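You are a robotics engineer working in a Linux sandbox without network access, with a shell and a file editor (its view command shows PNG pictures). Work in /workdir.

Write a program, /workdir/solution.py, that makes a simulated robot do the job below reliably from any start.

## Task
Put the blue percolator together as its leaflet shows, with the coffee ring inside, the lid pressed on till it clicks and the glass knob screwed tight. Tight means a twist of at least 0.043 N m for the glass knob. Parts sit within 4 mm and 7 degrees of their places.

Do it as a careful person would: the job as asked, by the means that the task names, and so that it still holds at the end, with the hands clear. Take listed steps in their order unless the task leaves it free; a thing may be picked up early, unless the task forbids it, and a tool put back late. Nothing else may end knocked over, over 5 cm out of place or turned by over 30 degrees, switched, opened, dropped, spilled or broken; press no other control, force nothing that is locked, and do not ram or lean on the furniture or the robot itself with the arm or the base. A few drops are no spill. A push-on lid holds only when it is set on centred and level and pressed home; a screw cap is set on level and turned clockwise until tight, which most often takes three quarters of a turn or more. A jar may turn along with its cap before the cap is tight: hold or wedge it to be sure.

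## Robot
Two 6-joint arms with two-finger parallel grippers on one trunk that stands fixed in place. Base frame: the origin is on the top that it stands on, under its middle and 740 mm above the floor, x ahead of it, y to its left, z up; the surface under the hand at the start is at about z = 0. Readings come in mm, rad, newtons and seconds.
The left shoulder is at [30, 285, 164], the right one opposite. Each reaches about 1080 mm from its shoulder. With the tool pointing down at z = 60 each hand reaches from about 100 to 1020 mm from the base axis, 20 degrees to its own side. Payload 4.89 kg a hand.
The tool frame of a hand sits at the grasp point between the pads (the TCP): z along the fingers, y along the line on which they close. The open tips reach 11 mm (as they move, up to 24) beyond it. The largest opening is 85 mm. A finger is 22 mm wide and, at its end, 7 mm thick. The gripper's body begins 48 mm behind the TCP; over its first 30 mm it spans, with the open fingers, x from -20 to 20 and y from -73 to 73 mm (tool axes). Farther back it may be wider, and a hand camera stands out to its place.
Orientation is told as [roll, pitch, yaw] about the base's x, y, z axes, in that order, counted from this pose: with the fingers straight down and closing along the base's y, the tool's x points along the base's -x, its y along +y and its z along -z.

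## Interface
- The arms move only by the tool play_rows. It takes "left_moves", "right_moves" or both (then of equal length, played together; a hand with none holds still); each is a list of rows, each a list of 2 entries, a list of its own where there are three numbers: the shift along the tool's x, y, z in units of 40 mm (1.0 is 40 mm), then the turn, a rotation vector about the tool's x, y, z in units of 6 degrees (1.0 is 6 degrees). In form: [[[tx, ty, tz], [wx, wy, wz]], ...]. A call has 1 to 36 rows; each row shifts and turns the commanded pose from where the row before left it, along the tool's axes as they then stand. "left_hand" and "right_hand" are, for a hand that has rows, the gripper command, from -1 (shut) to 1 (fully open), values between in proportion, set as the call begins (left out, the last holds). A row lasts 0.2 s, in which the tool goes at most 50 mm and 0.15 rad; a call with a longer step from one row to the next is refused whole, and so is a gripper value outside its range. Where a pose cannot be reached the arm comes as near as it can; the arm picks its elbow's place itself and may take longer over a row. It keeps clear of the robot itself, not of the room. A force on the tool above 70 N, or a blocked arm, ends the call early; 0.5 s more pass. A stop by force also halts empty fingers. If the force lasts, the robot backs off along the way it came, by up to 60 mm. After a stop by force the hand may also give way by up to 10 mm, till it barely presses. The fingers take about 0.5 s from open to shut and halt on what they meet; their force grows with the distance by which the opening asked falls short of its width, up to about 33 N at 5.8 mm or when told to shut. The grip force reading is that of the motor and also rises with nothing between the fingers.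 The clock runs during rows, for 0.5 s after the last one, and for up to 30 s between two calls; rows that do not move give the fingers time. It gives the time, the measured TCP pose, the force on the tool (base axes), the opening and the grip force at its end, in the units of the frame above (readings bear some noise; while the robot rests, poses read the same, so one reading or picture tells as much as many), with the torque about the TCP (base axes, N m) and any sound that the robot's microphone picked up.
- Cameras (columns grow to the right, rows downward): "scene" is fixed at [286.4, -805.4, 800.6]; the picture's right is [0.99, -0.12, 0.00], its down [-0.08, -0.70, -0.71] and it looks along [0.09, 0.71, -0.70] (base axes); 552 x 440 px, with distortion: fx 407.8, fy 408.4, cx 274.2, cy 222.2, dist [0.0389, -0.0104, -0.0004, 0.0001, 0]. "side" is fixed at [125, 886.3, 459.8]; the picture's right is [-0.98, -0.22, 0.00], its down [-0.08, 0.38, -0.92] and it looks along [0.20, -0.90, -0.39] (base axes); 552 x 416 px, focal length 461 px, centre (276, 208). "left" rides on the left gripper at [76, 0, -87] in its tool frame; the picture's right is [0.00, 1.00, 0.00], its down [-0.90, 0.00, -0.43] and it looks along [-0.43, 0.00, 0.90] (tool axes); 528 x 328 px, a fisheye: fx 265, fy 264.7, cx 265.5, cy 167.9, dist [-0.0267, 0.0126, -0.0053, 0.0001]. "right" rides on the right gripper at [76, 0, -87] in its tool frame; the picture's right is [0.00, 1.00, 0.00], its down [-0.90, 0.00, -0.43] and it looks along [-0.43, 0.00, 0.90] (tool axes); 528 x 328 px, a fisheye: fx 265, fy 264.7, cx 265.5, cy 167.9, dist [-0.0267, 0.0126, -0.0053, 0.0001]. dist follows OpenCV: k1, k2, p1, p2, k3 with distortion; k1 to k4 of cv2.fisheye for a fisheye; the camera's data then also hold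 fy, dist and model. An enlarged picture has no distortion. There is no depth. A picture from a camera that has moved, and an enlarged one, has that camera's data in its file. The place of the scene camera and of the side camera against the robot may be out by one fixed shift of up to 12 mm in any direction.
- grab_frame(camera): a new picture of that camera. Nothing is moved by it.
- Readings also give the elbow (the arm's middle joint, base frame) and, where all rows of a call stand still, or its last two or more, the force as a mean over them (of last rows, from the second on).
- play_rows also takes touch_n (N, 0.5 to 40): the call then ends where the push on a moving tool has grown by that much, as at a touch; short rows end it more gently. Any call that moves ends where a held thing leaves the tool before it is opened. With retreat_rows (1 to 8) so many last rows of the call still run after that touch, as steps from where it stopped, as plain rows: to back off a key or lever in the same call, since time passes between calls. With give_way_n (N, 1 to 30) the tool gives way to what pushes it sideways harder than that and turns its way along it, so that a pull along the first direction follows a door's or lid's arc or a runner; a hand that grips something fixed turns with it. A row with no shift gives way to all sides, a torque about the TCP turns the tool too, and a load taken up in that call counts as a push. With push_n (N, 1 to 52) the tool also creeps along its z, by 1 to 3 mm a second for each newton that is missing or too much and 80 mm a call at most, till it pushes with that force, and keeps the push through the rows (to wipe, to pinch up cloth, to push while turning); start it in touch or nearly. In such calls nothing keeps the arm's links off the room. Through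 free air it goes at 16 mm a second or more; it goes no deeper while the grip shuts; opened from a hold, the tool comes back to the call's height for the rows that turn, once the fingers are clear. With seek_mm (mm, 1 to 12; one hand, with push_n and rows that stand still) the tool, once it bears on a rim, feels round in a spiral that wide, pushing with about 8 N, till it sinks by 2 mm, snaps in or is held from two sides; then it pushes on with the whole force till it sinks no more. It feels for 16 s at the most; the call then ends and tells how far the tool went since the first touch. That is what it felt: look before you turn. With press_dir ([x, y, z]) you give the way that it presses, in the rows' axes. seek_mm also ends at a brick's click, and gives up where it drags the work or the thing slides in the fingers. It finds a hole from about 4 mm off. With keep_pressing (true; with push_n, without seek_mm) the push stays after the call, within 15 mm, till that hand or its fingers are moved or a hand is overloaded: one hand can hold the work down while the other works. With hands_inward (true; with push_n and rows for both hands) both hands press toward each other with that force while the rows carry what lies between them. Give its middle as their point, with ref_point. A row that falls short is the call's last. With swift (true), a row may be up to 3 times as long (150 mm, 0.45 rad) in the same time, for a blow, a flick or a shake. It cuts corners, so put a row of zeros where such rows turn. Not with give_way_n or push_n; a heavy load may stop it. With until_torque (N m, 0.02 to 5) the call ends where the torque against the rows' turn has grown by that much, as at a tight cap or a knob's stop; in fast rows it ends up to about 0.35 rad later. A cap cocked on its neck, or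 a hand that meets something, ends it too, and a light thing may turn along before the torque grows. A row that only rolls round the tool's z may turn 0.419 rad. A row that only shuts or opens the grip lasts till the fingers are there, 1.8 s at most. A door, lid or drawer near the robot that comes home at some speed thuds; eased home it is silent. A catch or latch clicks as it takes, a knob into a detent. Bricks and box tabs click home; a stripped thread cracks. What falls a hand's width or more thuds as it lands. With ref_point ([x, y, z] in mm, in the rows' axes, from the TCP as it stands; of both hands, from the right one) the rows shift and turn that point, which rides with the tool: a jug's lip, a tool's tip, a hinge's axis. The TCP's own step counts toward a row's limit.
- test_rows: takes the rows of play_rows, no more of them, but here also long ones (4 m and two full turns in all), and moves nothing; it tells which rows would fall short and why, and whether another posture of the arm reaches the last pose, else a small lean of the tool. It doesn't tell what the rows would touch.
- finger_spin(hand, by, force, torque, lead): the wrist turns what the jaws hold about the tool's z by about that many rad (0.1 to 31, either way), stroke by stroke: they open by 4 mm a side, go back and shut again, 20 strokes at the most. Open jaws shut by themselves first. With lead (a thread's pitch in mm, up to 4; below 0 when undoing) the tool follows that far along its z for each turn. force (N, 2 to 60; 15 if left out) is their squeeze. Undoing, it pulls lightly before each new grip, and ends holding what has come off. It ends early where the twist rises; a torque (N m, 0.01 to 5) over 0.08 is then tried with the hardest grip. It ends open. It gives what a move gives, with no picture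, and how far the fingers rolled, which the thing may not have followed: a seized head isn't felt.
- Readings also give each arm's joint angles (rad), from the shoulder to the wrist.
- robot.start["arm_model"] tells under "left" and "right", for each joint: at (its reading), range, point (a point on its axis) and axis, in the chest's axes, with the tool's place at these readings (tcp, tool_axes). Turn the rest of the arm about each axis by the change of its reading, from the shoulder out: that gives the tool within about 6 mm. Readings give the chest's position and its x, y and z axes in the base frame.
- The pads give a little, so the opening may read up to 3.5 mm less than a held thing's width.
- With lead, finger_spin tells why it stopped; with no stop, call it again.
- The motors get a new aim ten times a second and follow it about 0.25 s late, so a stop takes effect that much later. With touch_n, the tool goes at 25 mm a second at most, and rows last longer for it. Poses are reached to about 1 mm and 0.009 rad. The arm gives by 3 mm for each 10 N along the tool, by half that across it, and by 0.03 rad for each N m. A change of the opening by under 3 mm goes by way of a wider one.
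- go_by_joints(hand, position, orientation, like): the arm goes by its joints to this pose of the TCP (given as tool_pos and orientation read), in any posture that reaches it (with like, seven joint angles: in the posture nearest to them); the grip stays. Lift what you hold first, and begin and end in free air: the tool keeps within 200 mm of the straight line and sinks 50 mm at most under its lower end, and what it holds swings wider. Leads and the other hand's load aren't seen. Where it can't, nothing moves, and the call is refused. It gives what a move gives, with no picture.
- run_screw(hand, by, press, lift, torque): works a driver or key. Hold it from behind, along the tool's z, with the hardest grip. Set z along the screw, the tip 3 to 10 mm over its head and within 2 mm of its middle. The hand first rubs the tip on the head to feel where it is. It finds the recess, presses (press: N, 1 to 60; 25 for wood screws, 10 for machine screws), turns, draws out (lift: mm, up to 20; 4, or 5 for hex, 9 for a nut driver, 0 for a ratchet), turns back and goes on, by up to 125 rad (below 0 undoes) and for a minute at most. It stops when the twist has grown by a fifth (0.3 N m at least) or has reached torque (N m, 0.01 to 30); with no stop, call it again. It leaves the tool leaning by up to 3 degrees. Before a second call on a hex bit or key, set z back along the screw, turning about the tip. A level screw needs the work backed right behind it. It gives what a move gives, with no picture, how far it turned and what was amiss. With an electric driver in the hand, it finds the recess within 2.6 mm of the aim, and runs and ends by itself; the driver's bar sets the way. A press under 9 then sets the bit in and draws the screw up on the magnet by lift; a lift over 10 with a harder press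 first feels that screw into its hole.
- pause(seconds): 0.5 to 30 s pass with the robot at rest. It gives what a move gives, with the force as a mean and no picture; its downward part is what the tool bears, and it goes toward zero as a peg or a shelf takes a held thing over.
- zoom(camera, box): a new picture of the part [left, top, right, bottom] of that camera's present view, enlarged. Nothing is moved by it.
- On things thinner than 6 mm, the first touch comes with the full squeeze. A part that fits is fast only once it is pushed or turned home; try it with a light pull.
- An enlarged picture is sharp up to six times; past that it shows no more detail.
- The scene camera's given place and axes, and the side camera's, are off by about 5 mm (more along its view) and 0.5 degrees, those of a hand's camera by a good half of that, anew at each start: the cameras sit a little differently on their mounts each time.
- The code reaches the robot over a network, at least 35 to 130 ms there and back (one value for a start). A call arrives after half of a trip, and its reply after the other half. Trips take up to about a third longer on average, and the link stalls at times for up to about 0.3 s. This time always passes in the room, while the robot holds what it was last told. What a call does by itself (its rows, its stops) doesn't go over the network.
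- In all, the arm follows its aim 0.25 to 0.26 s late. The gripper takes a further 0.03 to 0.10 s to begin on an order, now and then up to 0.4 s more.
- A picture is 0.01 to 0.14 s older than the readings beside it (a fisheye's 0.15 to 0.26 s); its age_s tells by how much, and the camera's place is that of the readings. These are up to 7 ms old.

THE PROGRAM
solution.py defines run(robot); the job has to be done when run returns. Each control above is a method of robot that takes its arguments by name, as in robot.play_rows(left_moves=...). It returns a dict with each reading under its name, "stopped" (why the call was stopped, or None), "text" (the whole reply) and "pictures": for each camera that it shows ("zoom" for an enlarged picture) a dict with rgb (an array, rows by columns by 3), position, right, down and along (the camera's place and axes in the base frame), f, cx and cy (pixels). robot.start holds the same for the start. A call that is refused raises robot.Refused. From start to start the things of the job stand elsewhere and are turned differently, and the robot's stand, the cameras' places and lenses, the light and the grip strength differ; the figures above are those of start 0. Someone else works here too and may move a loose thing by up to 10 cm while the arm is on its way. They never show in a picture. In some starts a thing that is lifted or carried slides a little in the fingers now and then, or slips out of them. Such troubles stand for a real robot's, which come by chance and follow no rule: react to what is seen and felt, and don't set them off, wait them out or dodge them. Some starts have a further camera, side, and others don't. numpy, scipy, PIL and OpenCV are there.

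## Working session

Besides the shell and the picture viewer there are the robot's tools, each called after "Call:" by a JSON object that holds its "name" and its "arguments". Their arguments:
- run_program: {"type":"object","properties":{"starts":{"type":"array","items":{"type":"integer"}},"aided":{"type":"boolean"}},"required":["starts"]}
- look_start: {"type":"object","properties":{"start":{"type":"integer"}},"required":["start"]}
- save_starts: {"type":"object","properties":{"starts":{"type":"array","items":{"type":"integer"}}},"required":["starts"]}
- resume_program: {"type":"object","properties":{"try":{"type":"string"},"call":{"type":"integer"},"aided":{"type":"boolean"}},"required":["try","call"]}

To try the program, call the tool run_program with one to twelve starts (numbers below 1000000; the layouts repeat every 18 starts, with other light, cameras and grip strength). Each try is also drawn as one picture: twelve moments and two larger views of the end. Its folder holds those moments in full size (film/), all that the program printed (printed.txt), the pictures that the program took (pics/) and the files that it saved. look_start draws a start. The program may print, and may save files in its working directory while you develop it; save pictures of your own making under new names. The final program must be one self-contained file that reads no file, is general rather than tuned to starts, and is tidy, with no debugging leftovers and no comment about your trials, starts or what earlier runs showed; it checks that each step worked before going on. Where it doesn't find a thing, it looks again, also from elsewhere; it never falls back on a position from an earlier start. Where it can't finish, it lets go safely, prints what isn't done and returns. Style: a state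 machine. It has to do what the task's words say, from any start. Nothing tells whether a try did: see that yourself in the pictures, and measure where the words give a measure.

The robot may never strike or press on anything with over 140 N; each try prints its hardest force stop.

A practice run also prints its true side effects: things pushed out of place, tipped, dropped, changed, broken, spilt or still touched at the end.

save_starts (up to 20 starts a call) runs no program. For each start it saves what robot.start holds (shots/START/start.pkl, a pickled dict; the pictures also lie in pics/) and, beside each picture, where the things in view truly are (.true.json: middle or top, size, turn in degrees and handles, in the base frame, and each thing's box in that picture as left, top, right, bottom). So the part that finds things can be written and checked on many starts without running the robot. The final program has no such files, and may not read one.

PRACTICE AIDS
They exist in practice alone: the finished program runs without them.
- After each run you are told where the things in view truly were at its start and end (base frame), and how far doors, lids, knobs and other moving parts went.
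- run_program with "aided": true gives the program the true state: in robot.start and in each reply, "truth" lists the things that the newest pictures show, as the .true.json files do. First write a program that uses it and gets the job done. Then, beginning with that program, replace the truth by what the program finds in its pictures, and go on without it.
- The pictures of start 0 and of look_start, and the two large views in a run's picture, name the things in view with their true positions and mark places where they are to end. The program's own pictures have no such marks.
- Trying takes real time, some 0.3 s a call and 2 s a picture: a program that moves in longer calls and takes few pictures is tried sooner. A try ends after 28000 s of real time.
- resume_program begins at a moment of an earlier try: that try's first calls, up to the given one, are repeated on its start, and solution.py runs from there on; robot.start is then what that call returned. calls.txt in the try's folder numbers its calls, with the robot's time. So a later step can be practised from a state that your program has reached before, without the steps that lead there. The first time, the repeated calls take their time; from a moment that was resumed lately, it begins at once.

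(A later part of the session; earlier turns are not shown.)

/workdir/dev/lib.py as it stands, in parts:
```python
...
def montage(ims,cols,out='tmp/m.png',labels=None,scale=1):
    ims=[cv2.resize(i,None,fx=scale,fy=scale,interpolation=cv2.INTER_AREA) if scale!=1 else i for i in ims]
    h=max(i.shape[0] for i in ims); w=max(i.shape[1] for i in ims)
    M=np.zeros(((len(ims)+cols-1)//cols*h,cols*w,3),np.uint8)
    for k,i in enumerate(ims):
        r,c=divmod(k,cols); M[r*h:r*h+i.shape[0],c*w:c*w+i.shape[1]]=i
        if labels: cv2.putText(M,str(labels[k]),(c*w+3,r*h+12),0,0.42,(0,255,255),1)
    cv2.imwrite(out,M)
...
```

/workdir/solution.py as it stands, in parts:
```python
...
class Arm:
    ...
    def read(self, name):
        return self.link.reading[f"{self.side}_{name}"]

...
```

Call:
{"name": "run_program", "arguments": {"starts": [100,101,102,103,104,105,106,107,108,109,110,111], "aided": false}}

```text
start 100: the program ran to its end; ended at 554 s after 371 calls; force stops 0; side effects: none; picture: runs/052_start100/film.png
truly, at the start (base frame, mm): enamel percolator pot middle [369.0, 135.0, 73.0], turned -77.0 degrees; pump stem middle [371.0, -115.0, 80.0], turned -110.0 degrees; basket spring middle [322.0, -33.0, 8.0], turned -169.0 degrees; coffee basket middle [153.0, 207.0, 23.0], turned -55.0 degrees; coffee filter ring middle [313.0, 298.0, 13.0], turned 99.0 degrees; spreader plate middle [220.0, -431.0, 9.0], turned 7.0 degrees; percolator lid middle [480.0, -256.0, 18.0], turned 93.0 degrees; glass knob middle [262.0, -130.0, 18.0], turned 86.0 degrees; percolator leaflet middle [605.0, 50.0, 133.0], turned -99.0 degrees
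truly, at the end (base frame, mm): enamel percolator pot middle [367.0, 134.0, 73.0], turned -80.0 degrees; pump stem middle [365.0, 148.0, 84.0], turned -97.0 degrees; basket spring middle [365.0, 148.0, 77.0], turned -160.0 degrees; coffee basket middle [365.0, 148.0, 107.0], turned -43.0 degrees; coffee filter ring middle [366.0, 148.0, 101.0], turned 70.0 degrees; spreader plate middle [365.0, 148.0, 139.0], turned 153.0 degrees; percolator lid middle [364.0, 147.0, 155.0], turned 134.0 degrees; glass knob middle [364.0, 147.0, 184.0], turned 104.0 degrees; percolator leaflet middle [605.0, 50.0, 133.0], turned -99.0 degrees; small grate middle [440.0, 890.0, 21.0], turned -88.0 degrees; small grate middle [270.0, 890.0, 21.0], turned -92.0 degrees; red knob middle [355.0, 760.0, 14.0], turned -40.0 degrees; red knob middle [270.0, 760.0, 14.0], turned -155.0 degrees; burner cap middle [440.0, 760.0, 8.0], turned -90.0 degrees
spreader plate, grasp: the arm fell short

start 101: the program ran to its end; ended at 552 s after 342 calls; force stops 0; side effects: none; picture: runs/052_start101/film.png
truly, at the start (base frame, mm): enamel percolator pot middle [390.0, -158.0, 73.0], turned -69.0 degrees; pump stem middle [334.0, 363.0, 80.0], turned -112.0 degrees; basket spring middle [298.0, 441.0, 8.0], turned 78.0 degrees; coffee basket middle [465.0, 227.0, 23.0], turned 164.0 degrees; coffee filter ring middle [353.0, 564.0, 13.0], turned -93.0 degrees; spreader plate middle [275.0, 57.0, 9.0], turned 129.0 degrees; percolator lid middle [196.0, -227.0, 18.0], turned -37.0 degrees; glass knob middle [211.0, -356.0, 18.0], turned 89.0 degrees; percolator leaflet middle [642.0, 183.0, 133.0], turned -89.0 degrees
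truly, at the end (base frame, mm): enamel percolator pot middle [391.0, -156.0, 73.0], turned -73.0 degrees; pump stem middle [386.0, -142.0, 84.0], turned -176.0 degrees; basket spring middle [386.0, -141.0, 77.0], turned 18.0 degrees; coffee basket middle [386.0, -142.0, 107.0], turned 115.0 degrees; coffee filter ring middle [387.0, -143.0, 101.0], turned 179.0 degrees; spreader plate middle [387.0, -143.0, 139.0], turned 126.0 degrees; percolator lid middle [387.0, -143.0, 155.0], turned -41.0 degrees; glass knob middle [387.0, -143.0, 184.0], turned 115.0 degrees; red knob middle [355.0, 860.0, 14.0], turned -40.0 degrees; red knob middle [270.0, 860.0, 14.0], turned -155.0 degrees; burner cap middle [440.0, 860.0, 8.0], turned -90.0 degrees; small grate middle [440.0, 990.0, 21.0], turned -88.0 degrees; small grate middle [270.0, 990.0, 21.0], turned -92.0 degrees

start 102: the program ran to its end; ended at 578 s after 408 calls; force stops 0; side effects: none; picture: runs/052_start102/film.png
truly, at the start (base frame, mm): enamel percolator pot middle [339.0, -77.0, 73.0], turned 99.0 degrees; pump stem middle [199.0, 155.0, 80.0], turned 147.0 degrees; basket spring middle [452.0, 189.0, 8.0], turned 9.0 degrees; coffee basket middle [365.0, 106.0, 23.0], turned 103.0 degrees; coffee filter ring middle [311.0, 397.0, 13.0], turned 154.0 degrees; spreader plate middle [158.0, -6.0, 9.0], turned -128.0 degrees; percolator lid middle [372.0, -270.0, 18.0], turned -11.0 degrees; glass knob middle [117.0, -312.0, 18.0], turned 62.0 degrees; percolator leaflet middle [649.0, -25.0, 133.0], turned -90.0 degrees
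truly, at the end (base frame, mm): enamel percolator pot middle [343.0, -73.0, 73.0], turned 96.0 degrees; pump stem middle [345.0, -87.0, 84.0], turned 129.0 degrees; basket spring middle [344.0, -87.0, 77.0], turned 4.0 degrees; coffee basket middle [345.0, -86.0, 107.0], turned 78.0 degrees; coffee filter ring middle [345.0, -85.0, 101.0], turned 99.0 degrees; spreader plate middle [345.0, -86.0, 139.0], turned -115.0 degrees; percolator lid middle [345.0, -87.0, 155.0], turned 12.0 degrees; glass knob middle [345.0, -87.0, 184.0], turned 60.0 degrees; small grate middle [440.0, 890.0, 21.0], turned -88.0 degrees; percolator leaflet middle [649.0, -25.0, 133.0], turned -90.0 degrees; small grate middle [270.0, 890.0, 21.0], turned -92.0 degrees; red knob middle [355.0, 760.0, 14.0], turned -40.0 degrees; burner cap middle [440.0, 760.0, 8.0], turned -90.0 degrees; red knob middle [270.0, 760.0, 14.0], turned -155.0 degrees
lid, carry: it slipped out of the fingers

start 103: the program ran to its end; ended at 563 s after 357 calls; force stops 0; side effects: none; picture: runs/052_start103/film.png
truly, at the start (base frame, mm): enamel percolator pot middle [420.0, 25.0, 73.0], turned -92.0 degrees; pump stem middle [121.0, -3.0, 80.0], turned 112.0 degrees; basket spring middle [116.0, 160.0, 8.0], turned -39.0 degrees; coffee basket middle [364.0, 232.0, 23.0], turned 43.0 degrees; coffee filter ring middle [251.0, 372.0, 13.0], turned 132.0 degrees; spreader plate middle [258.0, -11.0, 9.0], turned 74.0 degrees; percolator lid middle [398.0, -273.0, 18.0], turned -116.0 degrees; glass knob middle [198.0, -191.0, 18.0], turned 167.0 degrees; percolator leaflet middle [599.0, 25.0, 133.0], turned -90.0 degrees
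truly, at the end (base frame, mm): enamel percolator pot middle [417.0, 28.0, 73.0], turned -95.0 degrees; pump stem middle [419.0, 41.0, 84.0], turned 153.0 degrees; basket spring middle [418.0, 42.0, 77.0], turned -51.0 degrees; coffee basket middle [419.0, 42.0, 107.0], turned 30.0 degrees; coffee filter ring middle [418.0, 42.0, 101.0], turned 82.0 degrees; spreader plate middle [418.0, 42.0, 139.0], turned 79.0 degrees; percolator lid middle [419.0, 42.0, 155.0], turned -90.0 degrees; glass knob middle [419.0, 42.0, 184.0], turned 179.0 degrees; percolator leaflet middle [599.0, 25.0, 133.0], turned -90.0 degrees; red knob middle [305.0, 810.0, 14.0], turned -40.0 degrees; burner cap middle [390.0, 810.0, 8.0], turned -90.0 degrees; small grate middle [390.0, 940.0, 21.0], turned -88.0 degrees; red knob middle [220.0, 810.0, 14.0], turned -155.0 degrees; small grate middle [220.0, 940.0, 21.0], turned -92.0 degrees
basket, approach: it isn't where it was

start 104: the program ran to its end; ended at 547 s after 344 calls; force stops 0; side effects: none; picture: runs/052_start104/film.png
truly, at the start (base frame, mm): enamel percolator pot middle [155.0, -7.0, 73.0], turned -67.0 degrees; pump stem middle [416.0, 167.0, 80.0], turned -172.0 degrees; basket spring middle [250.0, 199.0, 8.0], turned 163.0 degrees; coffee basket middle [94.0, 204.0, 23.0], turned 112.0 degrees; coffee filter ring middle [508.0, 337.0, 13.0], turned -36.0 degrees; spreader plate middle [424.0, -72.0, 9.0], turned -118.0 degrees; percolator lid middle [298.0, -235.0, 18.0], turned -171.0 degrees; glass knob middle [173.0, -236.0, 18.0], turned 153.0 degrees; percolator leaflet middle [653.0, -85.0, 133.0], turned -90.0 degrees
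truly, at the end (base frame, mm): enamel percolator pot middle [154.0, -8.0, 73.0], turned -72.0 degrees; pump stem middle [150.0, 4.0, 84.0], turned 139.0 degrees; basket spring middle [150.0, 3.0, 77.0], turned 140.0 degrees; coffee basket middle [150.0, 4.0, 107.0], turned 92.0 degrees; coffee filter ring middle [150.0, 6.0, 101.0], turned -117.0 degrees; spreader plate middle [150.0, 4.0, 139.0], turned -135.0 degrees; percolator lid middle [149.0, 5.0, 155.0], turned -131.0 degrees; glass knob middle [149.0, 5.0, 184.0], turned 179.0 degrees; small grate middle [440.0, 840.0, 21.0], turned -88.0 degrees; small grate middle [270.0, 840.0, 21.0], turned -92.0 degrees; red knob middle [355.0, 710.0, 14.0], turned -40.0 degrees; burner cap middle [440.0, 710.0, 8.0], turned -90.0 degrees; red knob middle [270.0, 710.0, 14.0], turned -155.0 degrees

start 105: the program ran to its end; ended at 525 s after 353 calls; force stops 0; side effects: none; picture: runs/052_start105/film.png
truly, at the start (base frame, mm): enamel percolator pot middle [313.0, -24.0, 73.0], turned -58.0 degrees; pump stem middle [135.0, 133.0, 80.0], turned 0.0 degrees; basket spring middle [283.0, 339.0, 8.0], turned -62.0 degrees; coffee basket middle [264.0, 241.0, 23.0], turned 41.0 degrees; coffee filter ring middle [390.0, 288.0, 13.0], turned -54.0 degrees; spreader plate middle [115.0, -127.0, 9.0], turned 27.0 degrees; percolator lid middle [206.0, -369.0, 18.0], turned -178.0 degrees; glass knob middle [313.0, -287.0, 18.0], turned 27.0 degrees; percolator leaflet middle [577.0, 49.0, 133.0], turned -90.0 degrees
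truly, at the end (base frame, mm): enamel percolator pot middle [312.0, -25.0, 73.0], turned -61.0 degrees; pump stem middle [305.0, -12.0, 84.0], turned -3.0 degrees; basket spring middle [305.0, -13.0, 77.0], turned -132.0 degrees; coffee basket middle [306.0, -13.0, 107.0], turned 8.0 degrees; coffee filter ring middle [307.0, -13.0, 101.0], turned -99.0 degrees; spreader plate middle [305.0, -13.0, 139.0], turned 55.0 degrees; percolator lid middle [306.0, -12.0, 155.0], turned -122.0 degrees; glass knob middle [306.0, -12.0, 184.0], turned 69.0 degrees; percolator leaflet middle [577.0, 49.0, 133.0], turned -90.0 degrees; burner cap middle [390.0, 810.0, 8.0], turned -90.0 degrees; red knob middle [305.0, 810.0, 14.0], turned -40.0 degrees; small grate middle [390.0, 940.0, 21.0], turned -88.0 degrees; red knob middle [220.0, 810.0, 14.0], turned -155.0 degrees; small grate middle [220.0, 940.0, 21.0], turned -92.0 degrees

start 106: the program ran to its end; ended at 569 s after 363 calls; force stops 0; side effects: none; picture: runs/052_start106/film.png
truly, at the start (base frame, mm): enamel percolator pot middle [168.0, 20.0, 73.0], turned 179.0 degrees; pump stem middle [432.0, -15.0, 80.0], turned 17.0 degrees; basket spring middle [256.0, 343.0, 8.0], turned -116.0 degrees; coffee basket middle [468.0, 266.0, 23.0], turned 71.0 degrees; coffee filter ring middle [321.0, -29.0, 13.0], turned -17.0 degrees; spreader plate middle [261.0, -447.0, 9.0], turned 101.0 degrees; percolator lid middle [404.0, -210.0, 18.0], turned -96.0 degrees; glass knob middle [196.0, -214.0, 18.0], turned 165.0 degrees; percolator leaflet middle [599.0, -25.0, 133.0], turned -90.0 degrees
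truly, at the end (base frame, mm): enamel percolator pot middle [170.0, 23.0, 73.0], turned 175.0 degrees; pump stem middle [184.0, 21.0, 84.0], turned -1.0 degrees; coffee basket middle [184.0, 21.0, 107.0], turned 19.0 degrees; coffee filter ring middle [184.0, 21.0, 101.0], turned 8.0 degrees; spreader plate middle [184.0, 21.0, 139.0], turned -157.0 degrees; percolator lid middle [184.0, 22.0, 155.0], turned -37.0 degrees; glass knob middle [184.0, 22.0, 184.0], turned -168.0 degrees; small grate middle [390.0, 890.0, 21.0], turned -88.0 degrees; burner cap middle [390.0, 760.0, 8.0], turned -90.0 degrees; red knob middle [305.0, 760.0, 14.0], turned -40.0 degrees; small grate middle [220.0, 890.0, 21.0], turned -92.0 degrees; red knob middle [220.0, 760.0, 14.0], turned -155.0 degrees
lid, carry: it slipped out of the fingers

start 107: the program ran to its end; ended at 521 s after 327 calls; force stops 0; side effects: none; picture: runs/052_start107/film.png
truly, at the start (base frame, mm): enamel percolator pot middle [281.0, 29.0, 73.0], turned 84.0 degrees; pump stem middle [122.0, 61.0, 80.0], turned -63.0 degrees; basket spring middle [248.0, 207.0, 8.0], turned -19.0 degrees; coffee basket middle [229.0, 365.0, 23.0], turned -71.0 degrees; coffee filter ring middle [342.0, 186.0, 13.0], turned 88.0 degrees; spreader plate middle [159.0, -265.0, 9.0], turned 65.0 degrees; percolator lid middle [326.0, -240.0, 18.0], turned 67.0 degrees; glass knob middle [157.0, -58.0, 18.0], turned -152.0 degrees; percolator leaflet middle [579.0, 88.0, 133.0], turned -92.0 degrees
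truly, at the end (base frame, mm): enamel percolator pot middle [282.0, 27.0, 73.0], turned 81.0 degrees; pump stem middle [279.0, 13.0, 84.0], turned -57.0 degrees; basket spring middle [279.0, 13.0, 77.0], turned -43.0 degrees; coffee basket middle [278.0, 12.0, 107.0], turned -148.0 degrees; coffee filter ring middle [279.0, 11.0, 101.0], turned 40.0 degrees; spreader plate middle [278.0, 12.0, 139.0], turned 77.0 degrees; percolator lid middle [279.0, 13.0, 155.0], turned 109.0 degrees; glass knob middle [279.0, 13.0, 184.0], turned -155.0 degrees; percolator leaflet middle [579.0, 88.0, 133.0], turned -92.0 degrees; burner cap middle [390.0, 810.0, 8.0], turned -90.0 degrees; red knob middle [305.0, 810.0, 14.0], turned -40.0 degrees; small grate middle [390.0, 940.0, 21.0], turned -88.0 degrees; red knob middle [220.0, 810.0, 14.0], turned -155.0 degrees; small grate middle [220.0, 940.0, 21.0], turned -92.0 degrees

start 108: the program ran to its end; ended at 544 s after 347 calls; force stops 0; side effects: none; picture: runs/052_start108/film.png
truly, at the start (base frame, mm): enamel percolator pot middle [411.0, -202.0, 73.0], turned -178.0 degrees; pump stem middle [212.0, 64.0, 80.0], turned 154.0 degrees; basket spring middle [320.0, 429.0, 8.0], turned 142.0 degrees; coffee basket middle [353.0, -59.0, 23.0], turned -22.0 degrees; coffee filter ring middle [403.0, 212.0, 13.0], turned -110.0 degrees; spreader plate middle [216.0, -85.0, 9.0], turned 114.0 degrees; percolator lid middle [353.0, -435.0, 18.0], turned -64.0 degrees; glass knob middle [117.0, -252.0, 18.0], turned -83.0 degrees; percolator leaflet middle [633.0, 45.0, 133.0], turned -92.0 degrees
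truly, at the end (base frame, mm): enamel percolator pot middle [409.0, -203.0, 73.0], turned 178.0 degrees; pump stem middle [422.0, -204.0, 84.0], turned -167.0 degrees; basket spring middle [421.0, -204.0, 77.0], turned 125.0 degrees; coffee basket middle [422.0, -204.0, 107.0], turned 20.0 degrees; coffee filter ring middle [421.0, -203.0, 101.0], turned -100.0 degrees; spreader plate middle [422.0, -204.0, 139.0], turned 168.0 degrees; percolator lid middle [423.0, -203.0, 155.0], turned -23.0 degrees; glass knob middle [423.0, -203.0, 184.0], turned -57.0 degrees; short log middle [308.0, -850.0, 10.0], turned -91.0 degrees; percolator leaflet middle [633.0, 45.0, 133.0], turned -92.0 degrees; short log middle [252.0, -850.0, 10.0], turned -89.0 degrees; short log middle [196.0, -850.0, 10.0], turned -92.0 degrees; long log middle [308.0, -1000.0, 10.0], turned -91.0 degrees; long log middle [252.0, -1000.0, 10.0], turned -89.0 degrees

start 109: the program ran to its end; ended at 574 s after 381 calls; force stops 0; side effects: none; picture: runs/052_start109/film.png
truly, at the start (base frame, mm): enamel percolator pot middle [376.0, 129.0, 73.0], turned 113.0 degrees; pump stem middle [250.0, 395.0, 80.0], turned -64.0 degrees; basket spring middle [188.0, 131.0, 8.0], turned 122.0 degrees; coffee basket middle [493.0, 464.0, 23.0], turned 51.0 degrees; coffee filter ring middle [147.0, 244.0, 13.0], turned 51.0 degrees; spreader plate middle [143.0, -244.0, 9.0], turned -98.0 degrees; percolator lid middle [414.0, -300.0, 18.0], turned -23.0 degrees; glass knob middle [325.0, -66.0, 18.0], turned 165.0 degrees; percolator leaflet middle [640.0, 120.0, 133.0], turned -93.0 degrees
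truly, at the end (base frame, mm): enamel percolator pot middle [379.0, 135.0, 73.0], turned 105.0 degrees; pump stem middle [381.0, 121.0, 84.0], turned -132.0 degrees; coffee basket middle [380.0, 121.0, 107.0], turned -17.0 degrees; coffee filter ring middle [380.0, 121.0, 101.0], turned 25.0 degrees; spreader plate middle [381.0, 121.0, 139.0], turned -60.0 degrees; percolator lid middle [383.0, 121.0, 155.0], turned 14.0 degrees; glass knob middle [383.0, 121.0, 184.0], turned 172.0 degrees; percolator leaflet middle [640.0, 120.0, 133.0], turned -93.0 degrees; red knob middle [355.0, 860.0, 14.0], turned -40.0 degrees; burner cap middle [440.0, 860.0, 8.0], turned -90.0 degrees; red knob middle [270.0, 860.0, 14.0], turned -155.0 degrees; small grate middle [440.0, 990.0, 21.0], turned -88.0 degrees; small grate middle [270.0, 990.0, 21.0], turned -92.0 degrees

start 110: the program ran to its end; ended at 531 s after 339 calls; force stops 0; side effects: none; picture: runs/052_start110/film.png
truly, at the start (base frame, mm): enamel percolator pot middle [271.0, -50.0, 73.0], turned 162.0 degrees; pump stem middle [247.0, 361.0, 80.0], turned -48.0 degrees; basket spring middle [201.0, 181.0, 8.0], turned -125.0 degrees; coffee basket middle [387.0, 326.0, 23.0], turned 77.0 degrees; coffee filter ring middle [382.0, 151.0, 13.0], turned 12.0 degrees; spreader plate middle [228.0, -311.0, 9.0], turned 111.0 degrees; percolator lid middle [323.0, -491.0, 18.0], turned 167.0 degrees; glass knob middle [431.0, -86.0, 18.0], turned -20.0 degrees; percolator leaflet middle [630.0, 30.0, 133.0], turned -94.0 degrees
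truly, at the end (base frame, mm): enamel percolator pot middle [273.0, -44.0, 73.0], turned 157.0 degrees; pump stem middle [285.0, -49.0, 84.0], turned -132.0 degrees; basket spring middle [286.0, -48.0, 77.0], turned -147.0 degrees; coffee basket middle [285.0, -49.0, 107.0], turned 7.0 degrees; coffee filter ring middle [286.0, -49.0, 101.0], turned -8.0 degrees; spreader plate middle [285.0, -48.0, 139.0], turned 153.0 degrees; percolator lid middle [286.0, -49.0, 155.0], turned -121.0 degrees; glass knob middle [286.0, -49.0, 184.0], turned -9.0 degrees; small grate middle [440.0, 890.0, 21.0], turned -88.0 degrees; small grate middle [270.0, 890.0, 21.0], turned -92.0 degrees; red knob middle [355.0, 760.0, 14.0], turned -40.0 degrees; burner cap middle [440.0, 760.0, 8.0], turned -90.0 degrees; red knob middle [270.0, 760.0, 14.0], turned -155.0 degrees; percolator leaflet middle [630.0, 30.0, 133.0], turned -94.0 degrees
lid, approach: it isn't where it was

start 111: the program ran to its end; ended at 614 s after 386 calls; force stops 0; side effects: none; picture: runs/052_start111/film.png
truly, at the start (base frame, mm): enamel percolator pot middle [257.0, -40.0, 73.0], turned -88.0 degrees; pump stem middle [474.0, 356.0, 80.0], turned -22.0 degrees; basket spring middle [244.0, 89.0, 8.0], turned -62.0 degrees; coffee basket middle [422.0, 170.0, 23.0], turned -31.0 degrees; coffee filter ring middle [72.0, 216.0, 13.0], turned 100.0 degrees; spreader plate middle [410.0, -277.0, 9.0], turned -107.0 degrees; percolator lid middle [194.0, -249.0, 18.0], turned -90.0 degrees; glass knob middle [360.0, -134.0, 18.0], turned -79.0 degrees; percolator leaflet middle [640.0, -18.0, 133.0], turned -89.0 degrees
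truly, at the end (base frame, mm): enamel percolator pot middle [258.0, -37.0, 73.0], turned -98.0 degrees; pump stem middle [260.0, -24.0, 84.0], turned -78.0 degrees; basket spring middle [261.0, -23.0, 77.0], turned -63.0 degrees; coffee basket middle [260.0, -24.0, 107.0], turned -77.0 degrees; coffee filter ring middle [262.0, -23.0, 101.0], turned 33.0 degrees; spreader plate middle [261.0, -24.0, 139.0], turned -76.0 degrees; percolator lid middle [261.0, -22.0, 155.0], turned -70.0 degrees; glass knob middle [261.0, -22.0, 184.0], turned -74.0 degrees; small grate middle [440.0, 890.0, 21.0], turned -88.0 degrees; small grate middle [270.0, 890.0, 21.0], turned -92.0 degrees; red knob middle [355.0, 760.0, 14.0], turned -40.0 degrees; red knob middle [270.0, 760.0, 14.0], turned -155.0 degrees; burner cap middle [440.0, 760.0, 8.0], turned -90.0 degrees; percolator leaflet middle [640.0, -18.0, 133.0], turned -89.0 degrees
coffee ring, carry: it slipped out of the fingers
```

```bash
cd /workdir; cmp solution.py tmp/final_052.py && echo same; grep -n "open(" solution.py; python3 - <<'E'
exec(open('dev/lib.py').read())
ims=[];lab=[]
for s in range(100,112):
    f=cv2.imread(f'runs/052_start{s}/film.png'); ims.append(cv2.resize(cv2.imread(sorted(glob.glob(f'runs/052_start{s}/film/*.png'))[-1]),(400,320),interpolation=cv2.INTER_AREA)); lab.append(s)
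montage(ims,4,'tmp/m.png',lab)
ims=[];lab=[]
for s in (106,109):
    fs=sorted(glob.glob(f'runs/052_start{s}/pics/*zoom.png'),key=lambda f:int(os.path.basename(f).split('_')[0]))
    for f in fs[15:23]: ims.append(cv2.resize(cv2.imread(f),(200,200),interpolation=cv2.INTER_AREA)); lab.append(f'{s} '+os.path.basename(f)[:3])
montage(ims,8,'tmp/v.png',lab)
E
```

```text
same
852:        def in_the_open(pose):
```

View /workdir/tmp/m.png

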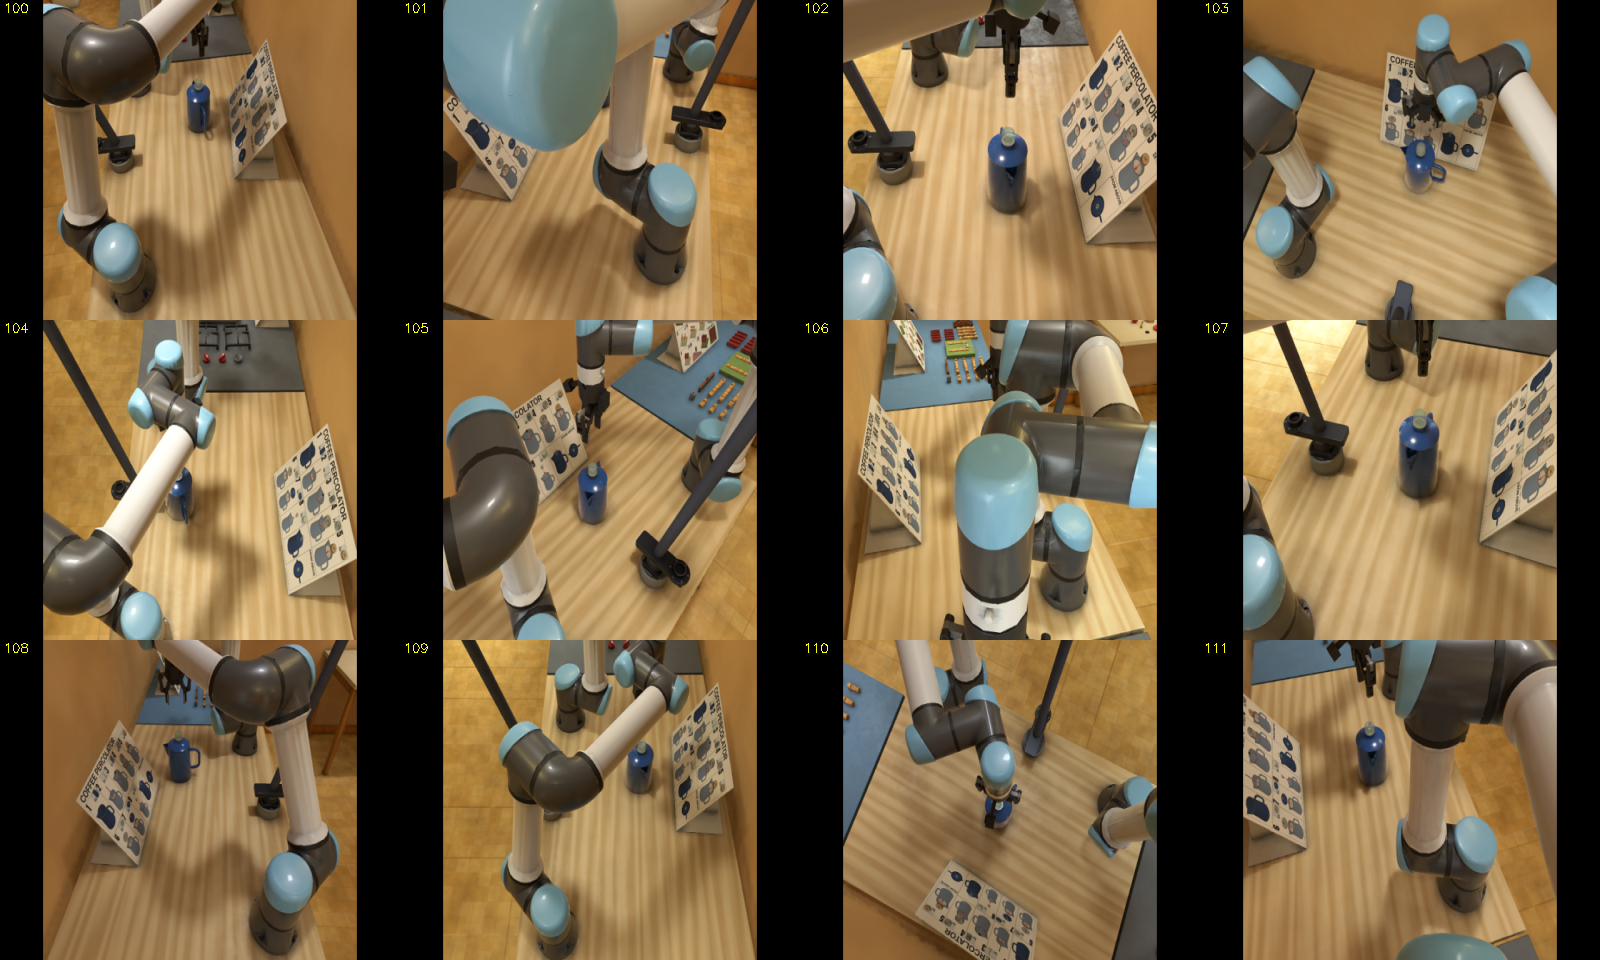

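View /workdir/tmp/v.png

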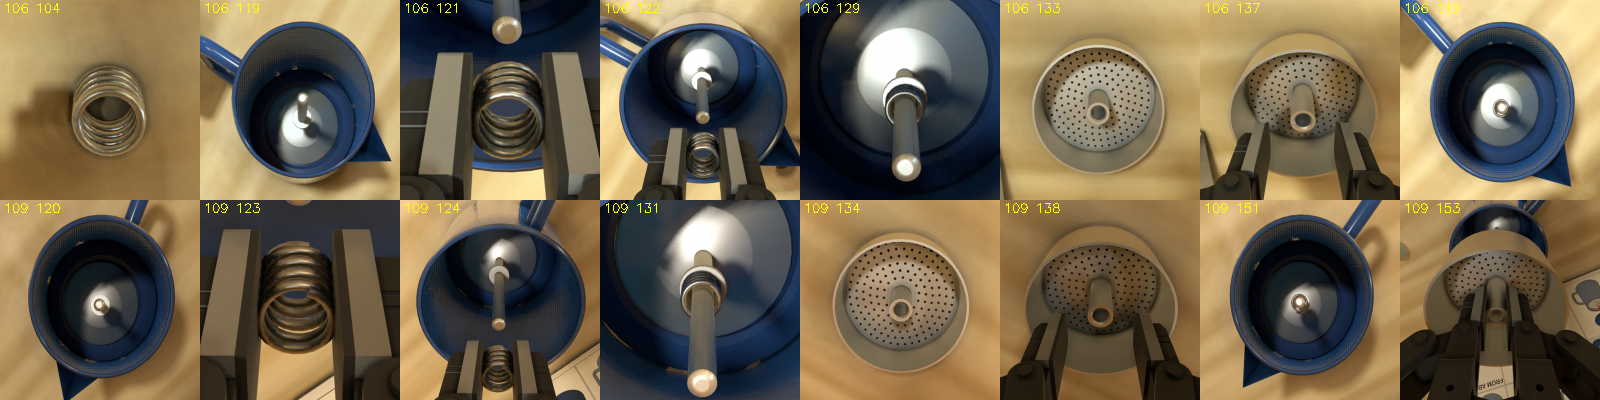

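Call:
{"name": "run_program", "arguments": {"starts": [112,113,114,115,116,117,118,119,120,121,122,123], "aided": false}}

```text
start 112: the program ran to its end; ended at 672 s after 451 calls; force stops 0; side effects: none; picture: runs/053_start112/film.png
truly, at the start (base frame, mm): enamel percolator pot middle [169.0, -66.0, 73.0], turned -13.0 degrees; pump stem middle [224.0, 128.0, 80.0], turned -48.0 degrees; basket spring middle [394.0, 254.0, 8.0], turned -121.0 degrees; coffee basket middle [252.0, 303.0, 23.0], turned 28.0 degrees; coffee filter ring middle [343.0, 80.0, 13.0], turned -128.0 degrees; spreader plate middle [199.0, -273.0, 9.0], turned -6.0 degrees; percolator lid middle [336.0, -298.0, 18.0], turned -79.0 degrees; glass knob middle [320.0, -107.0, 18.0], turned 57.0 degrees; percolator leaflet middle [599.0, -25.0, 133.0], turned -90.0 degrees
truly, at the end (base frame, mm): enamel percolator pot middle [171.0, -62.0, 73.0], turned -26.0 degrees; pump stem middle [158.0, -56.0, 84.0], turned -89.0 degrees; basket spring middle [157.0, -56.0, 77.0], turned 169.0 degrees; coffee basket middle [157.0, -56.0, 107.0], turned -50.0 degrees; coffee filter ring middle [157.0, -56.0, 101.0], turned -176.0 degrees; spreader plate middle [158.0, -56.0, 139.0], turned 25.0 degrees; percolator lid middle [158.0, -56.0, 155.0], turned -29.0 degrees; glass knob middle [158.0, -56.0, 184.0], turned 75.0 degrees; small grate middle [390.0, 890.0, 21.0], turned -88.0 degrees; burner cap middle [390.0, 760.0, 8.0], turned -90.0 degrees; red knob middle [305.0, 760.0, 14.0], turned -40.0 degrees
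spring, approach: it isn't where it was
basket, grasp: the arm fell short
basket, grasp: the arm fell short
basket, grasp: the arm fell short

start 113: the program ran to its end; ended at 549 s after 371 calls; force stops 0; side effects: none; picture: runs/053_start113/film.png
truly, at the start (base frame, mm): enamel percolator pot middle [300.0, -12.0, 73.0], turned -94.0 degrees; pump stem middle [131.0, 80.0, 80.0], turned 89.0 degrees; basket spring middle [159.0, -14.0, 8.0], turned 40.0 degrees; coffee basket middle [422.0, 218.0, 23.0], turned -43.0 degrees; coffee filter ring middle [231.0, 250.0, 13.0], turned -44.0 degrees; spreader plate middle [435.0, 0.0, 9.0], turned 97.0 degrees; percolator lid middle [340.0, -202.0, 18.0], turned 114.0 degrees; glass knob middle [158.0, -145.0, 18.0], turned -158.0 degrees; percolator leaflet middle [599.0, 25.0, 133.0], turned -90.0 degrees
truly, at the end (base frame, mm): enamel percolator pot middle [299.0, -12.0, 73.0], turned -96.0 degrees; pump stem middle [299.0, 1.0, 84.0], turned 101.0 degrees; coffee basket middle [299.0, 0.0, 107.0], turned -71.0 degrees; coffee filter ring middle [300.0, -2.0, 101.0], turned -48.0 degrees; spreader plate middle [299.0, 1.0, 139.0], turned 80.0 degrees; percolator lid middle [299.0, 1.0, 155.0], turned 131.0 degrees; glass knob middle [299.0, 1.0, 184.0], turned -130.0 degrees; percolator leaflet middle [599.0, 25.0, 133.0], turned -90.0 degrees; short log middle [258.0, -800.0, 10.0], turned -91.0 degrees; short log middle [202.0, -800.0, 10.0], turned -89.0 degrees; long log middle [258.0, -950.0, 10.0], turned -91.0 degrees; long log middle [202.0, -950.0, 10.0], turned -89.0 degrees; short log middle [146.0, -800.0, 10.0], turned -92.0 degrees
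coffee ring, carry: it slipped out of the fingers

start 114: the program ran to its end; ended at 545 s after 354 calls; force stops 0; side effects: none; picture: runs/053_start114/film.png
truly, at the start (base frame, mm): enamel percolator pot middle [200.0, -130.0, 73.0], turned 6.0 degrees; pump stem middle [323.0, 170.0, 80.0], turned -87.0 degrees; basket spring middle [195.0, 199.0, 8.0], turned 25.0 degrees; coffee basket middle [450.0, 130.0, 23.0], turned -162.0 degrees; coffee filter ring middle [356.0, 279.0, 13.0], turned -170.0 degrees; spreader plate middle [179.0, 98.0, 9.0], turned 65.0 degrees; percolator lid middle [455.0, -248.0, 18.0], turned -53.0 degrees; glass knob middle [325.0, 38.0, 18.0], turned -65.0 degrees; percolator leaflet middle [649.0, 75.0, 133.0], turned -90.0 degrees
truly, at the end (base frame, mm): enamel percolator pot middle [202.0, -129.0, 73.0], turned -1.0 degrees; pump stem middle [188.0, -128.0, 84.0], turned -141.0 degrees; basket spring middle [188.0, -128.0, 77.0], turned -95.0 degrees; coffee basket middle [188.0, -128.0, 107.0], turned 137.0 degrees; coffee filter ring middle [188.0, -129.0, 101.0], turned 142.0 degrees; spreader plate middle [188.0, -129.0, 139.0], turned 44.0 degrees; percolator lid middle [188.0, -129.0, 155.0], turned -30.0 degrees; glass knob middle [188.0, -129.0, 184.0], turned -71.0 degrees; burner cap middle [440.0, 860.0, 8.0], turned -90.0 degrees; small grate middle [440.0, 990.0, 21.0], turned -88.0 degrees
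spring, approach: it isn't where it was

start 115: the program ran to its end; ended at 547 s after 348 calls; force stops 0; side effects: none; picture: runs/053_start115/film.png
truly, at the start (base frame, mm): enamel percolator pot middle [306.0, -114.0, 73.0], turned -9.0 degrees; pump stem middle [104.0, 106.0, 80.0], turned -99.0 degrees; basket spring middle [312.0, 0.0, 8.0], turned 58.0 degrees; coffee basket middle [93.0, 248.0, 23.0], turned -105.0 degrees; coffee filter ring middle [279.0, 83.0, 13.0], turned 138.0 degrees; spreader plate middle [-22.0, -243.0, 9.0], turned -54.0 degrees; percolator lid middle [218.0, -448.0, 18.0], turned -63.0 degrees; glass knob middle [200.0, -289.0, 18.0], turned -99.0 degrees; percolator leaflet middle [534.0, -101.0, 133.0], turned -87.0 degrees
truly, at the end (base frame, mm): enamel percolator pot middle [305.0, -116.0, 73.0], turned -10.0 degrees; pump stem middle [291.0, -114.0, 84.0], turned -100.0 degrees; basket spring middle [290.0, -113.0, 77.0], turned 36.0 degrees; coffee basket middle [291.0, -113.0, 107.0], turned -152.0 degrees; coffee filter ring middle [291.0, -112.0, 101.0], turned 114.0 degrees; spreader plate middle [291.0, -113.0, 139.0], turned -26.0 degrees; percolator lid middle [292.0, -113.0, 155.0], turned 9.0 degrees; glass knob middle [292.0, -113.0, 184.0], turned -70.0 degrees; percolator leaflet middle [534.0, -101.0, 133.0], turned -87.0 degrees; small grate middle [340.0, 890.0, 21.0], turned -88.0 degrees; burner cap middle [340.0, 760.0, 8.0], turned -90.0 degrees; red knob middle [255.0, 760.0, 14.0], turned -40.0 degrees; small grate middle [170.0, 890.0, 21.0], turned -92.0 degrees; red knob middle [170.0, 760.0, 14.0], turned -155.0 degrees

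start 116: the program ran to its end; ended at 532 s after 338 calls; force stops 0; side effects: none; picture: runs/053_start116/film.png
truly, at the start (base frame, mm): enamel percolator pot middle [262.0, 26.0, 73.0], turned -85.0 degrees; pump stem middle [95.0, 177.0, 80.0], turned 66.0 degrees; basket spring middle [424.0, 221.0, 8.0], turned -157.0 degrees; coffee basket middle [410.0, 123.0, 23.0], turned 90.0 degrees; coffee filter ring middle [266.0, 299.0, 13.0], turned 114.0 degrees; spreader plate middle [263.0, -298.0, 9.0], turned 114.0 degrees; percolator lid middle [425.0, -341.0, 18.0], turned -51.0 degrees; glass knob middle [335.0, -475.0, 18.0], turned -164.0 degrees; percolator leaflet middle [648.0, -11.0, 133.0], turned -90.0 degrees
truly, at the end (base frame, mm): enamel percolator pot middle [259.0, 30.0, 73.0], turned -94.0 degrees; pump stem middle [260.0, 45.0, 84.0], turned 33.0 degrees; basket spring middle [261.0, 45.0, 77.0], turned 149.0 degrees; coffee basket middle [259.0, 45.0, 107.0], turned 61.0 degrees; coffee filter ring middle [259.0, 44.0, 101.0], turned 42.0 degrees; spreader plate middle [260.0, 44.0, 139.0], turned 165.0 degrees; percolator lid middle [261.0, 45.0, 155.0], turned -1.0 degrees; glass knob middle [261.0, 45.0, 184.0], turned -82.0 degrees; small grate middle [440.0, 890.0, 21.0], turned -88.0 degrees; small grate middle [270.0, 890.0, 21.0], turned -92.0 degrees; red knob middle [355.0, 760.0, 14.0], turned -40.0 degrees; red knob middle [270.0, 760.0, 14.0], turned -155.0 degrees; burner cap middle [440.0, 760.0, 8.0], turned -90.0 degrees

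start 117: the program ran to its end; ended at 554 s after 372 calls; force stops 0; side effects: none; picture: runs/053_start117/film.png
truly, at the start (base frame, mm): enamel percolator pot middle [252.0, -135.0, 73.0], turned 170.0 degrees; pump stem middle [269.0, 63.0, 80.0], turned 34.0 degrees; basket spring middle [188.0, 276.0, 8.0], turned 97.0 degrees; coffee basket middle [420.0, 53.0, 23.0], turned -90.0 degrees; coffee filter ring middle [346.0, 221.0, 13.0], turned -165.0 degrees; spreader plate middle [32.0, -169.0, 9.0], turned 68.0 degrees; percolator lid middle [331.0, -297.0, 18.0], turned -166.0 degrees; glass knob middle [194.0, -428.0, 18.0], turned 7.0 degrees; percolator leaflet middle [584.0, -97.0, 133.0], turned -92.0 degrees
truly, at the end (base frame, mm): enamel percolator pot middle [259.0, -132.0, 73.0], turned 166.0 degrees; pump stem middle [272.0, -135.0, 84.0], turned 15.0 degrees; basket spring middle [272.0, -136.0, 77.0], turned 115.0 degrees; coffee basket middle [272.0, -136.0, 107.0], turned -130.0 degrees; coffee filter ring middle [272.0, -137.0, 101.0], turned 146.0 degrees; spreader plate middle [272.0, -136.0, 139.0], turned 34.0 degrees; percolator lid middle [272.0, -136.0, 155.0], turned -141.0 degrees; glass knob middle [272.0, -136.0, 184.0], turned 78.0 degrees; small grate middle [390.0, 840.0, 21.0], turned -88.0 degrees; percolator leaflet middle [584.0, -97.0, 133.0], turned -92.0 degrees; small grate middle [220.0, 840.0, 21.0], turned -92.0 degrees; burner cap middle [390.0, 710.0, 8.0], turned -90.0 degrees; red knob middle [305.0, 710.0, 14.0], turned -40.0 degrees; red knob middle [220.0, 710.0, 14.0], turned -155.0 degrees
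spring, grasp: the arm fell short

start 118: the program ran to its end; ended at 533 s after 334 calls; force stops 0; side effects: none; picture: runs/053_start118/film.png
truly, at the start (base frame, mm): enamel percolator pot middle [369.0, 135.0, 73.0], turned -77.0 degrees; pump stem middle [371.0, -115.0, 80.0], turned -110.0 degrees; basket spring middle [322.0, -33.0, 8.0], turned -169.0 degrees; coffee basket middle [153.0, 207.0, 23.0], turned -55.0 degrees; coffee filter ring middle [313.0, 298.0, 13.0], turned 99.0 degrees; spreader plate middle [220.0, -431.0, 9.0], turned 7.0 degrees; percolator lid middle [480.0, -256.0, 18.0], turned 93.0 degrees; glass knob middle [262.0, -130.0, 18.0], turned 86.0 degrees; percolator leaflet middle [605.0, 50.0, 133.0], turned -99.0 degrees
truly, at the end (base frame, mm): enamel percolator pot middle [367.0, 135.0, 73.0], turned -80.0 degrees; pump stem middle [365.0, 149.0, 84.0], turned -98.0 degrees; basket spring middle [365.0, 148.0, 77.0], turned -147.0 degrees; coffee basket middle [366.0, 148.0, 107.0], turned -44.0 degrees; coffee filter ring middle [367.0, 148.0, 101.0], turned 63.0 degrees; spreader plate middle [366.0, 149.0, 139.0], turned 153.0 degrees; percolator lid middle [365.0, 149.0, 155.0], turned 135.0 degrees; glass knob middle [365.0, 149.0, 184.0], turned 98.0 degrees; percolator leaflet middle [605.0, 50.0, 133.0], turned -99.0 degrees; small grate middle [440.0, 890.0, 21.0], turned -88.0 degrees; small grate middle [270.0, 890.0, 21.0], turned -92.0 degrees; red knob middle [355.0, 760.0, 14.0], turned -40.0 degrees; red knob middle [270.0, 760.0, 14.0], turned -155.0 degrees; burner cap middle [440.0, 760.0, 8.0], turned -90.0 degrees

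start 119: the program ran to its end; ended at 549 s after 327 calls; force stops 0; side effects: none; picture: runs/053_start119/film.png
truly, at the start (base frame, mm): enamel percolator pot middle [390.0, -158.0, 73.0], turned -69.0 degrees; pump stem middle [334.0, 363.0, 80.0], turned -112.0 degrees; basket spring middle [298.0, 441.0, 8.0], turned 78.0 degrees; coffee basket middle [465.0, 226.0, 23.0], turned 164.0 degrees; coffee filter ring middle [353.0, 564.0, 13.0], turned -93.0 degrees; spreader plate middle [275.0, 57.0, 9.0], turned 129.0 degrees; percolator lid middle [196.0, -227.0, 18.0], turned -37.0 degrees; glass knob middle [211.0, -356.0, 18.0], turned 89.0 degrees; percolator leaflet middle [643.0, 182.0, 133.0], turned -89.0 degrees
truly, at the end (base frame, mm): enamel percolator pot middle [389.0, -161.0, 73.0], turned -70.0 degrees; pump stem middle [385.0, -147.0, 84.0], turned -174.0 degrees; basket spring middle [385.0, -148.0, 77.0], turned 11.0 degrees; coffee basket middle [385.0, -148.0, 107.0], turned 117.0 degrees; coffee filter ring middle [386.0, -147.0, 101.0], turned -178.0 degrees; spreader plate middle [386.0, -148.0, 139.0], turned 127.0 degrees; percolator lid middle [385.0, -148.0, 155.0], turned -38.0 degrees; glass knob middle [385.0, -148.0, 184.0], turned 117.0 degrees; red knob middle [355.0, 860.0, 14.0], turned -40.0 degrees; burner cap middle [440.0, 860.0, 8.0], turned -90.0 degrees; red knob middle [270.0, 860.0, 14.0], turned -155.0 degrees; small grate middle [440.0, 990.0, 21.0], turned -88.0 degrees; small grate middle [270.0, 990.0, 21.0], turned -92.0 degrees

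start 120: the program ran to its end; ended at 443 s after 342 calls; force stops 0; side effects: none; picture: runs/053_start120/film.png
truly, at the start (base frame, mm): enamel percolator pot middle [339.0, -77.0, 73.0], turned 99.0 degrees; pump stem middle [199.0, 155.0, 80.0], turned 147.0 degrees; basket spring middle [452.0, 189.0, 8.0], turned 9.0 degrees; coffee basket middle [365.0, 106.0, 23.0], turned 103.0 degrees; coffee filter ring middle [311.0, 397.0, 13.0], turned 154.0 degrees; spreader plate middle [158.0, -6.0, 9.0], turned -128.0 degrees; percolator lid middle [372.0, -270.0, 18.0], turned -11.0 degrees; glass knob middle [117.0, -312.0, 18.0], turned 62.0 degrees; percolator leaflet middle [649.0, -25.0, 133.0], turned -90.0 degrees
truly, at the end (base frame, mm): enamel percolator pot middle [339.0, -77.0, 73.0], turned 99.0 degrees; pump stem middle [342.0, -91.0, 84.0], turned 131.0 degrees; basket spring middle [343.0, -92.0, 77.0], turned -37.0 degrees; coffee basket middle [342.0, -91.0, 107.0], turned 88.0 degrees; coffee filter ring middle [343.0, -92.0, 101.0], turned 81.0 degrees; spreader plate middle [342.0, -90.0, 139.0], turned -113.0 degrees; percolator lid middle [341.0, -91.0, 155.0], turned 17.0 degrees; glass knob middle [117.0, -312.0, 18.0], turned 62.0 degrees; small grate middle [440.0, 890.0, 21.0], turned -88.0 degrees; small grate middle [270.0, 890.0, 21.0], turned -92.0 degrees; red knob middle [355.0, 760.0, 14.0], turned -40.0 degrees; red knob middle [270.0, 760.0, 14.0], turned -155.0 degrees; burner cap middle [440.0, 760.0, 8.0], turned -90.0 degrees
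glass knob, grasp: the arm fell short
glass knob, recover: the arm fell short
glass knob, recover: the arm fell short
glass knob, recover: the arm fell short
glass knob, recover: the arm fell short
glass knob, recover: the arm fell short
glass knob, recover: the arm fell short
glass knob, recover: the arm fell short
glass knob, recover: the arm fell short
glass knob, recover: the arm fell short
glass knob, recover: the arm fell short
Not done: glass knob. The glass knob: the arm fell short.
glass knob, give_up: the arm fell short

start 121: the program ran to its end; ended at 538 s after 330 calls; force stops 0; side effects: none; picture: runs/053_start121/film.png
truly, at the start (base frame, mm): enamel percolator pot middle [420.0, 25.0, 73.0], turned -92.0 degrees; pump stem middle [121.0, -3.0, 80.0], turned 112.0 degrees; basket spring middle [116.0, 160.0, 8.0], turned -39.0 degrees; coffee basket middle [364.0, 232.0, 23.0], turned 43.0 degrees; coffee filter ring middle [251.0, 372.0, 13.0], turned 132.0 degrees; spreader plate middle [258.0, -11.0, 9.0], turned 74.0 degrees; percolator lid middle [398.0, -273.0, 18.0], turned -116.0 degrees; glass knob middle [198.0, -191.0, 18.0], turned 167.0 degrees; percolator leaflet middle [599.0, 25.0, 133.0], turned -90.0 degrees
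truly, at the end (base frame, mm): enamel percolator pot middle [420.0, 25.0, 73.0], turned -95.0 degrees; pump stem middle [422.0, 39.0, 84.0], turned 138.0 degrees; coffee basket middle [422.0, 39.0, 107.0], turned 10.0 degrees; coffee filter ring middle [420.0, 37.0, 101.0], turned 68.0 degrees; spreader plate middle [422.0, 39.0, 139.0], turned 78.0 degrees; percolator lid middle [422.0, 39.0, 155.0], turned -89.0 degrees; glass knob middle [422.0, 39.0, 184.0], turned 180.0 degrees; percolator leaflet middle [599.0, 25.0, 133.0], turned -90.0 degrees; burner cap middle [390.0, 810.0, 8.0], turned -90.0 degrees; red knob middle [305.0, 810.0, 14.0], turned -40.0 degrees; small grate middle [390.0, 940.0, 21.0], turned -88.0 degrees; red knob middle [220.0, 810.0, 14.0], turned -155.0 degrees; small grate middle [220.0, 940.0, 21.0], turned -92.0 degrees

start 122: the program ran to its end; ended at 575 s after 359 calls; force stops 0; side effects: none; picture: runs/053_start122/film.png
truly, at the start (base frame, mm): enamel percolator pot middle [155.0, -7.0, 73.0], turned -67.0 degrees; pump stem middle [416.0, 167.0, 80.0], turned -172.0 degrees; basket spring middle [250.0, 199.0, 8.0], turned 163.0 degrees; coffee basket middle [94.0, 204.0, 23.0], turned 112.0 degrees; coffee filter ring middle [508.0, 337.0, 13.0], turned -36.0 degrees; spreader plate middle [424.0, -72.0, 9.0], turned -118.0 degrees; percolator lid middle [298.0, -235.0, 18.0], turned -171.0 degrees; glass knob middle [174.0, -236.0, 18.0], turned 153.0 degrees; percolator leaflet middle [653.0, -85.0, 133.0], turned -90.0 degrees
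truly, at the end (base frame, mm): enamel percolator pot middle [156.0, -7.0, 73.0], turned -70.0 degrees; pump stem middle [151.0, 6.0, 84.0], turned 141.0 degrees; coffee basket middle [151.0, 5.0, 107.0], turned 94.0 degrees; coffee filter ring middle [151.0, 4.0, 101.0], turned -91.0 degrees; spreader plate middle [151.0, 5.0, 139.0], turned -131.0 degrees; percolator lid middle [151.0, 6.0, 155.0], turned -130.0 degrees; glass knob middle [151.0, 6.0, 184.0], turned -179.0 degrees; small grate middle [440.0, 840.0, 21.0], turned -88.0 degrees; small grate middle [270.0, 840.0, 21.0], turned -92.0 degrees; red knob middle [355.0, 710.0, 14.0], turned -40.0 degrees; red knob middle [270.0, 710.0, 14.0], turned -155.0 degrees; burner cap middle [440.0, 710.0, 8.0], turned -90.0 degrees
coffee ring, approach: it isn't where it was

start 123: the program ran to its end; ended at 550 s after 341 calls; force stops 0; side effects: none; picture: runs/053_start123/film.png
truly, at the start (base frame, mm): enamel percolator pot middle [313.0, -24.0, 73.0], turned -58.0 degrees; pump stem middle [135.0, 133.0, 80.0], turned 0.0 degrees; basket spring middle [283.0, 339.0, 8.0], turned -62.0 degrees; coffee basket middle [264.0, 241.0, 23.0], turned 41.0 degrees; coffee filter ring middle [390.0, 288.0, 13.0], turned -54.0 degrees; spreader plate middle [115.0, -127.0, 9.0], turned 27.0 degrees; percolator lid middle [206.0, -369.0, 18.0], turned -178.0 degrees; glass knob middle [313.0, -287.0, 18.0], turned 27.0 degrees; percolator leaflet middle [577.0, 49.0, 133.0], turned -90.0 degrees
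truly, at the end (base frame, mm): enamel percolator pot middle [316.0, -29.0, 73.0], turned -64.0 degrees; pump stem middle [309.0, -18.0, 84.0], turned -1.0 degrees; basket spring middle [308.0, -18.0, 77.0], turned -137.0 degrees; coffee basket middle [309.0, -18.0, 107.0], turned 4.0 degrees; coffee filter ring middle [308.0, -18.0, 101.0], turned -98.0 degrees; spreader plate middle [309.0, -17.0, 139.0], turned 51.0 degrees; percolator lid middle [310.0, -16.0, 155.0], turned -120.0 degrees; glass knob middle [310.0, -16.0, 184.0], turned 70.0 degrees; percolator leaflet middle [577.0, 49.0, 133.0], turned -90.0 degrees; red knob middle [305.0, 810.0, 14.0], turned -40.0 degrees; burner cap middle [390.0, 810.0, 8.0], turned -90.0 degrees; small grate middle [390.0, 940.0, 21.0], turned -88.0 degrees; red knob middle [220.0, 810.0, 14.0], turned -155.0 degrees; small grate middle [220.0, 940.0, 21.0], turned -92.0 degrees
```

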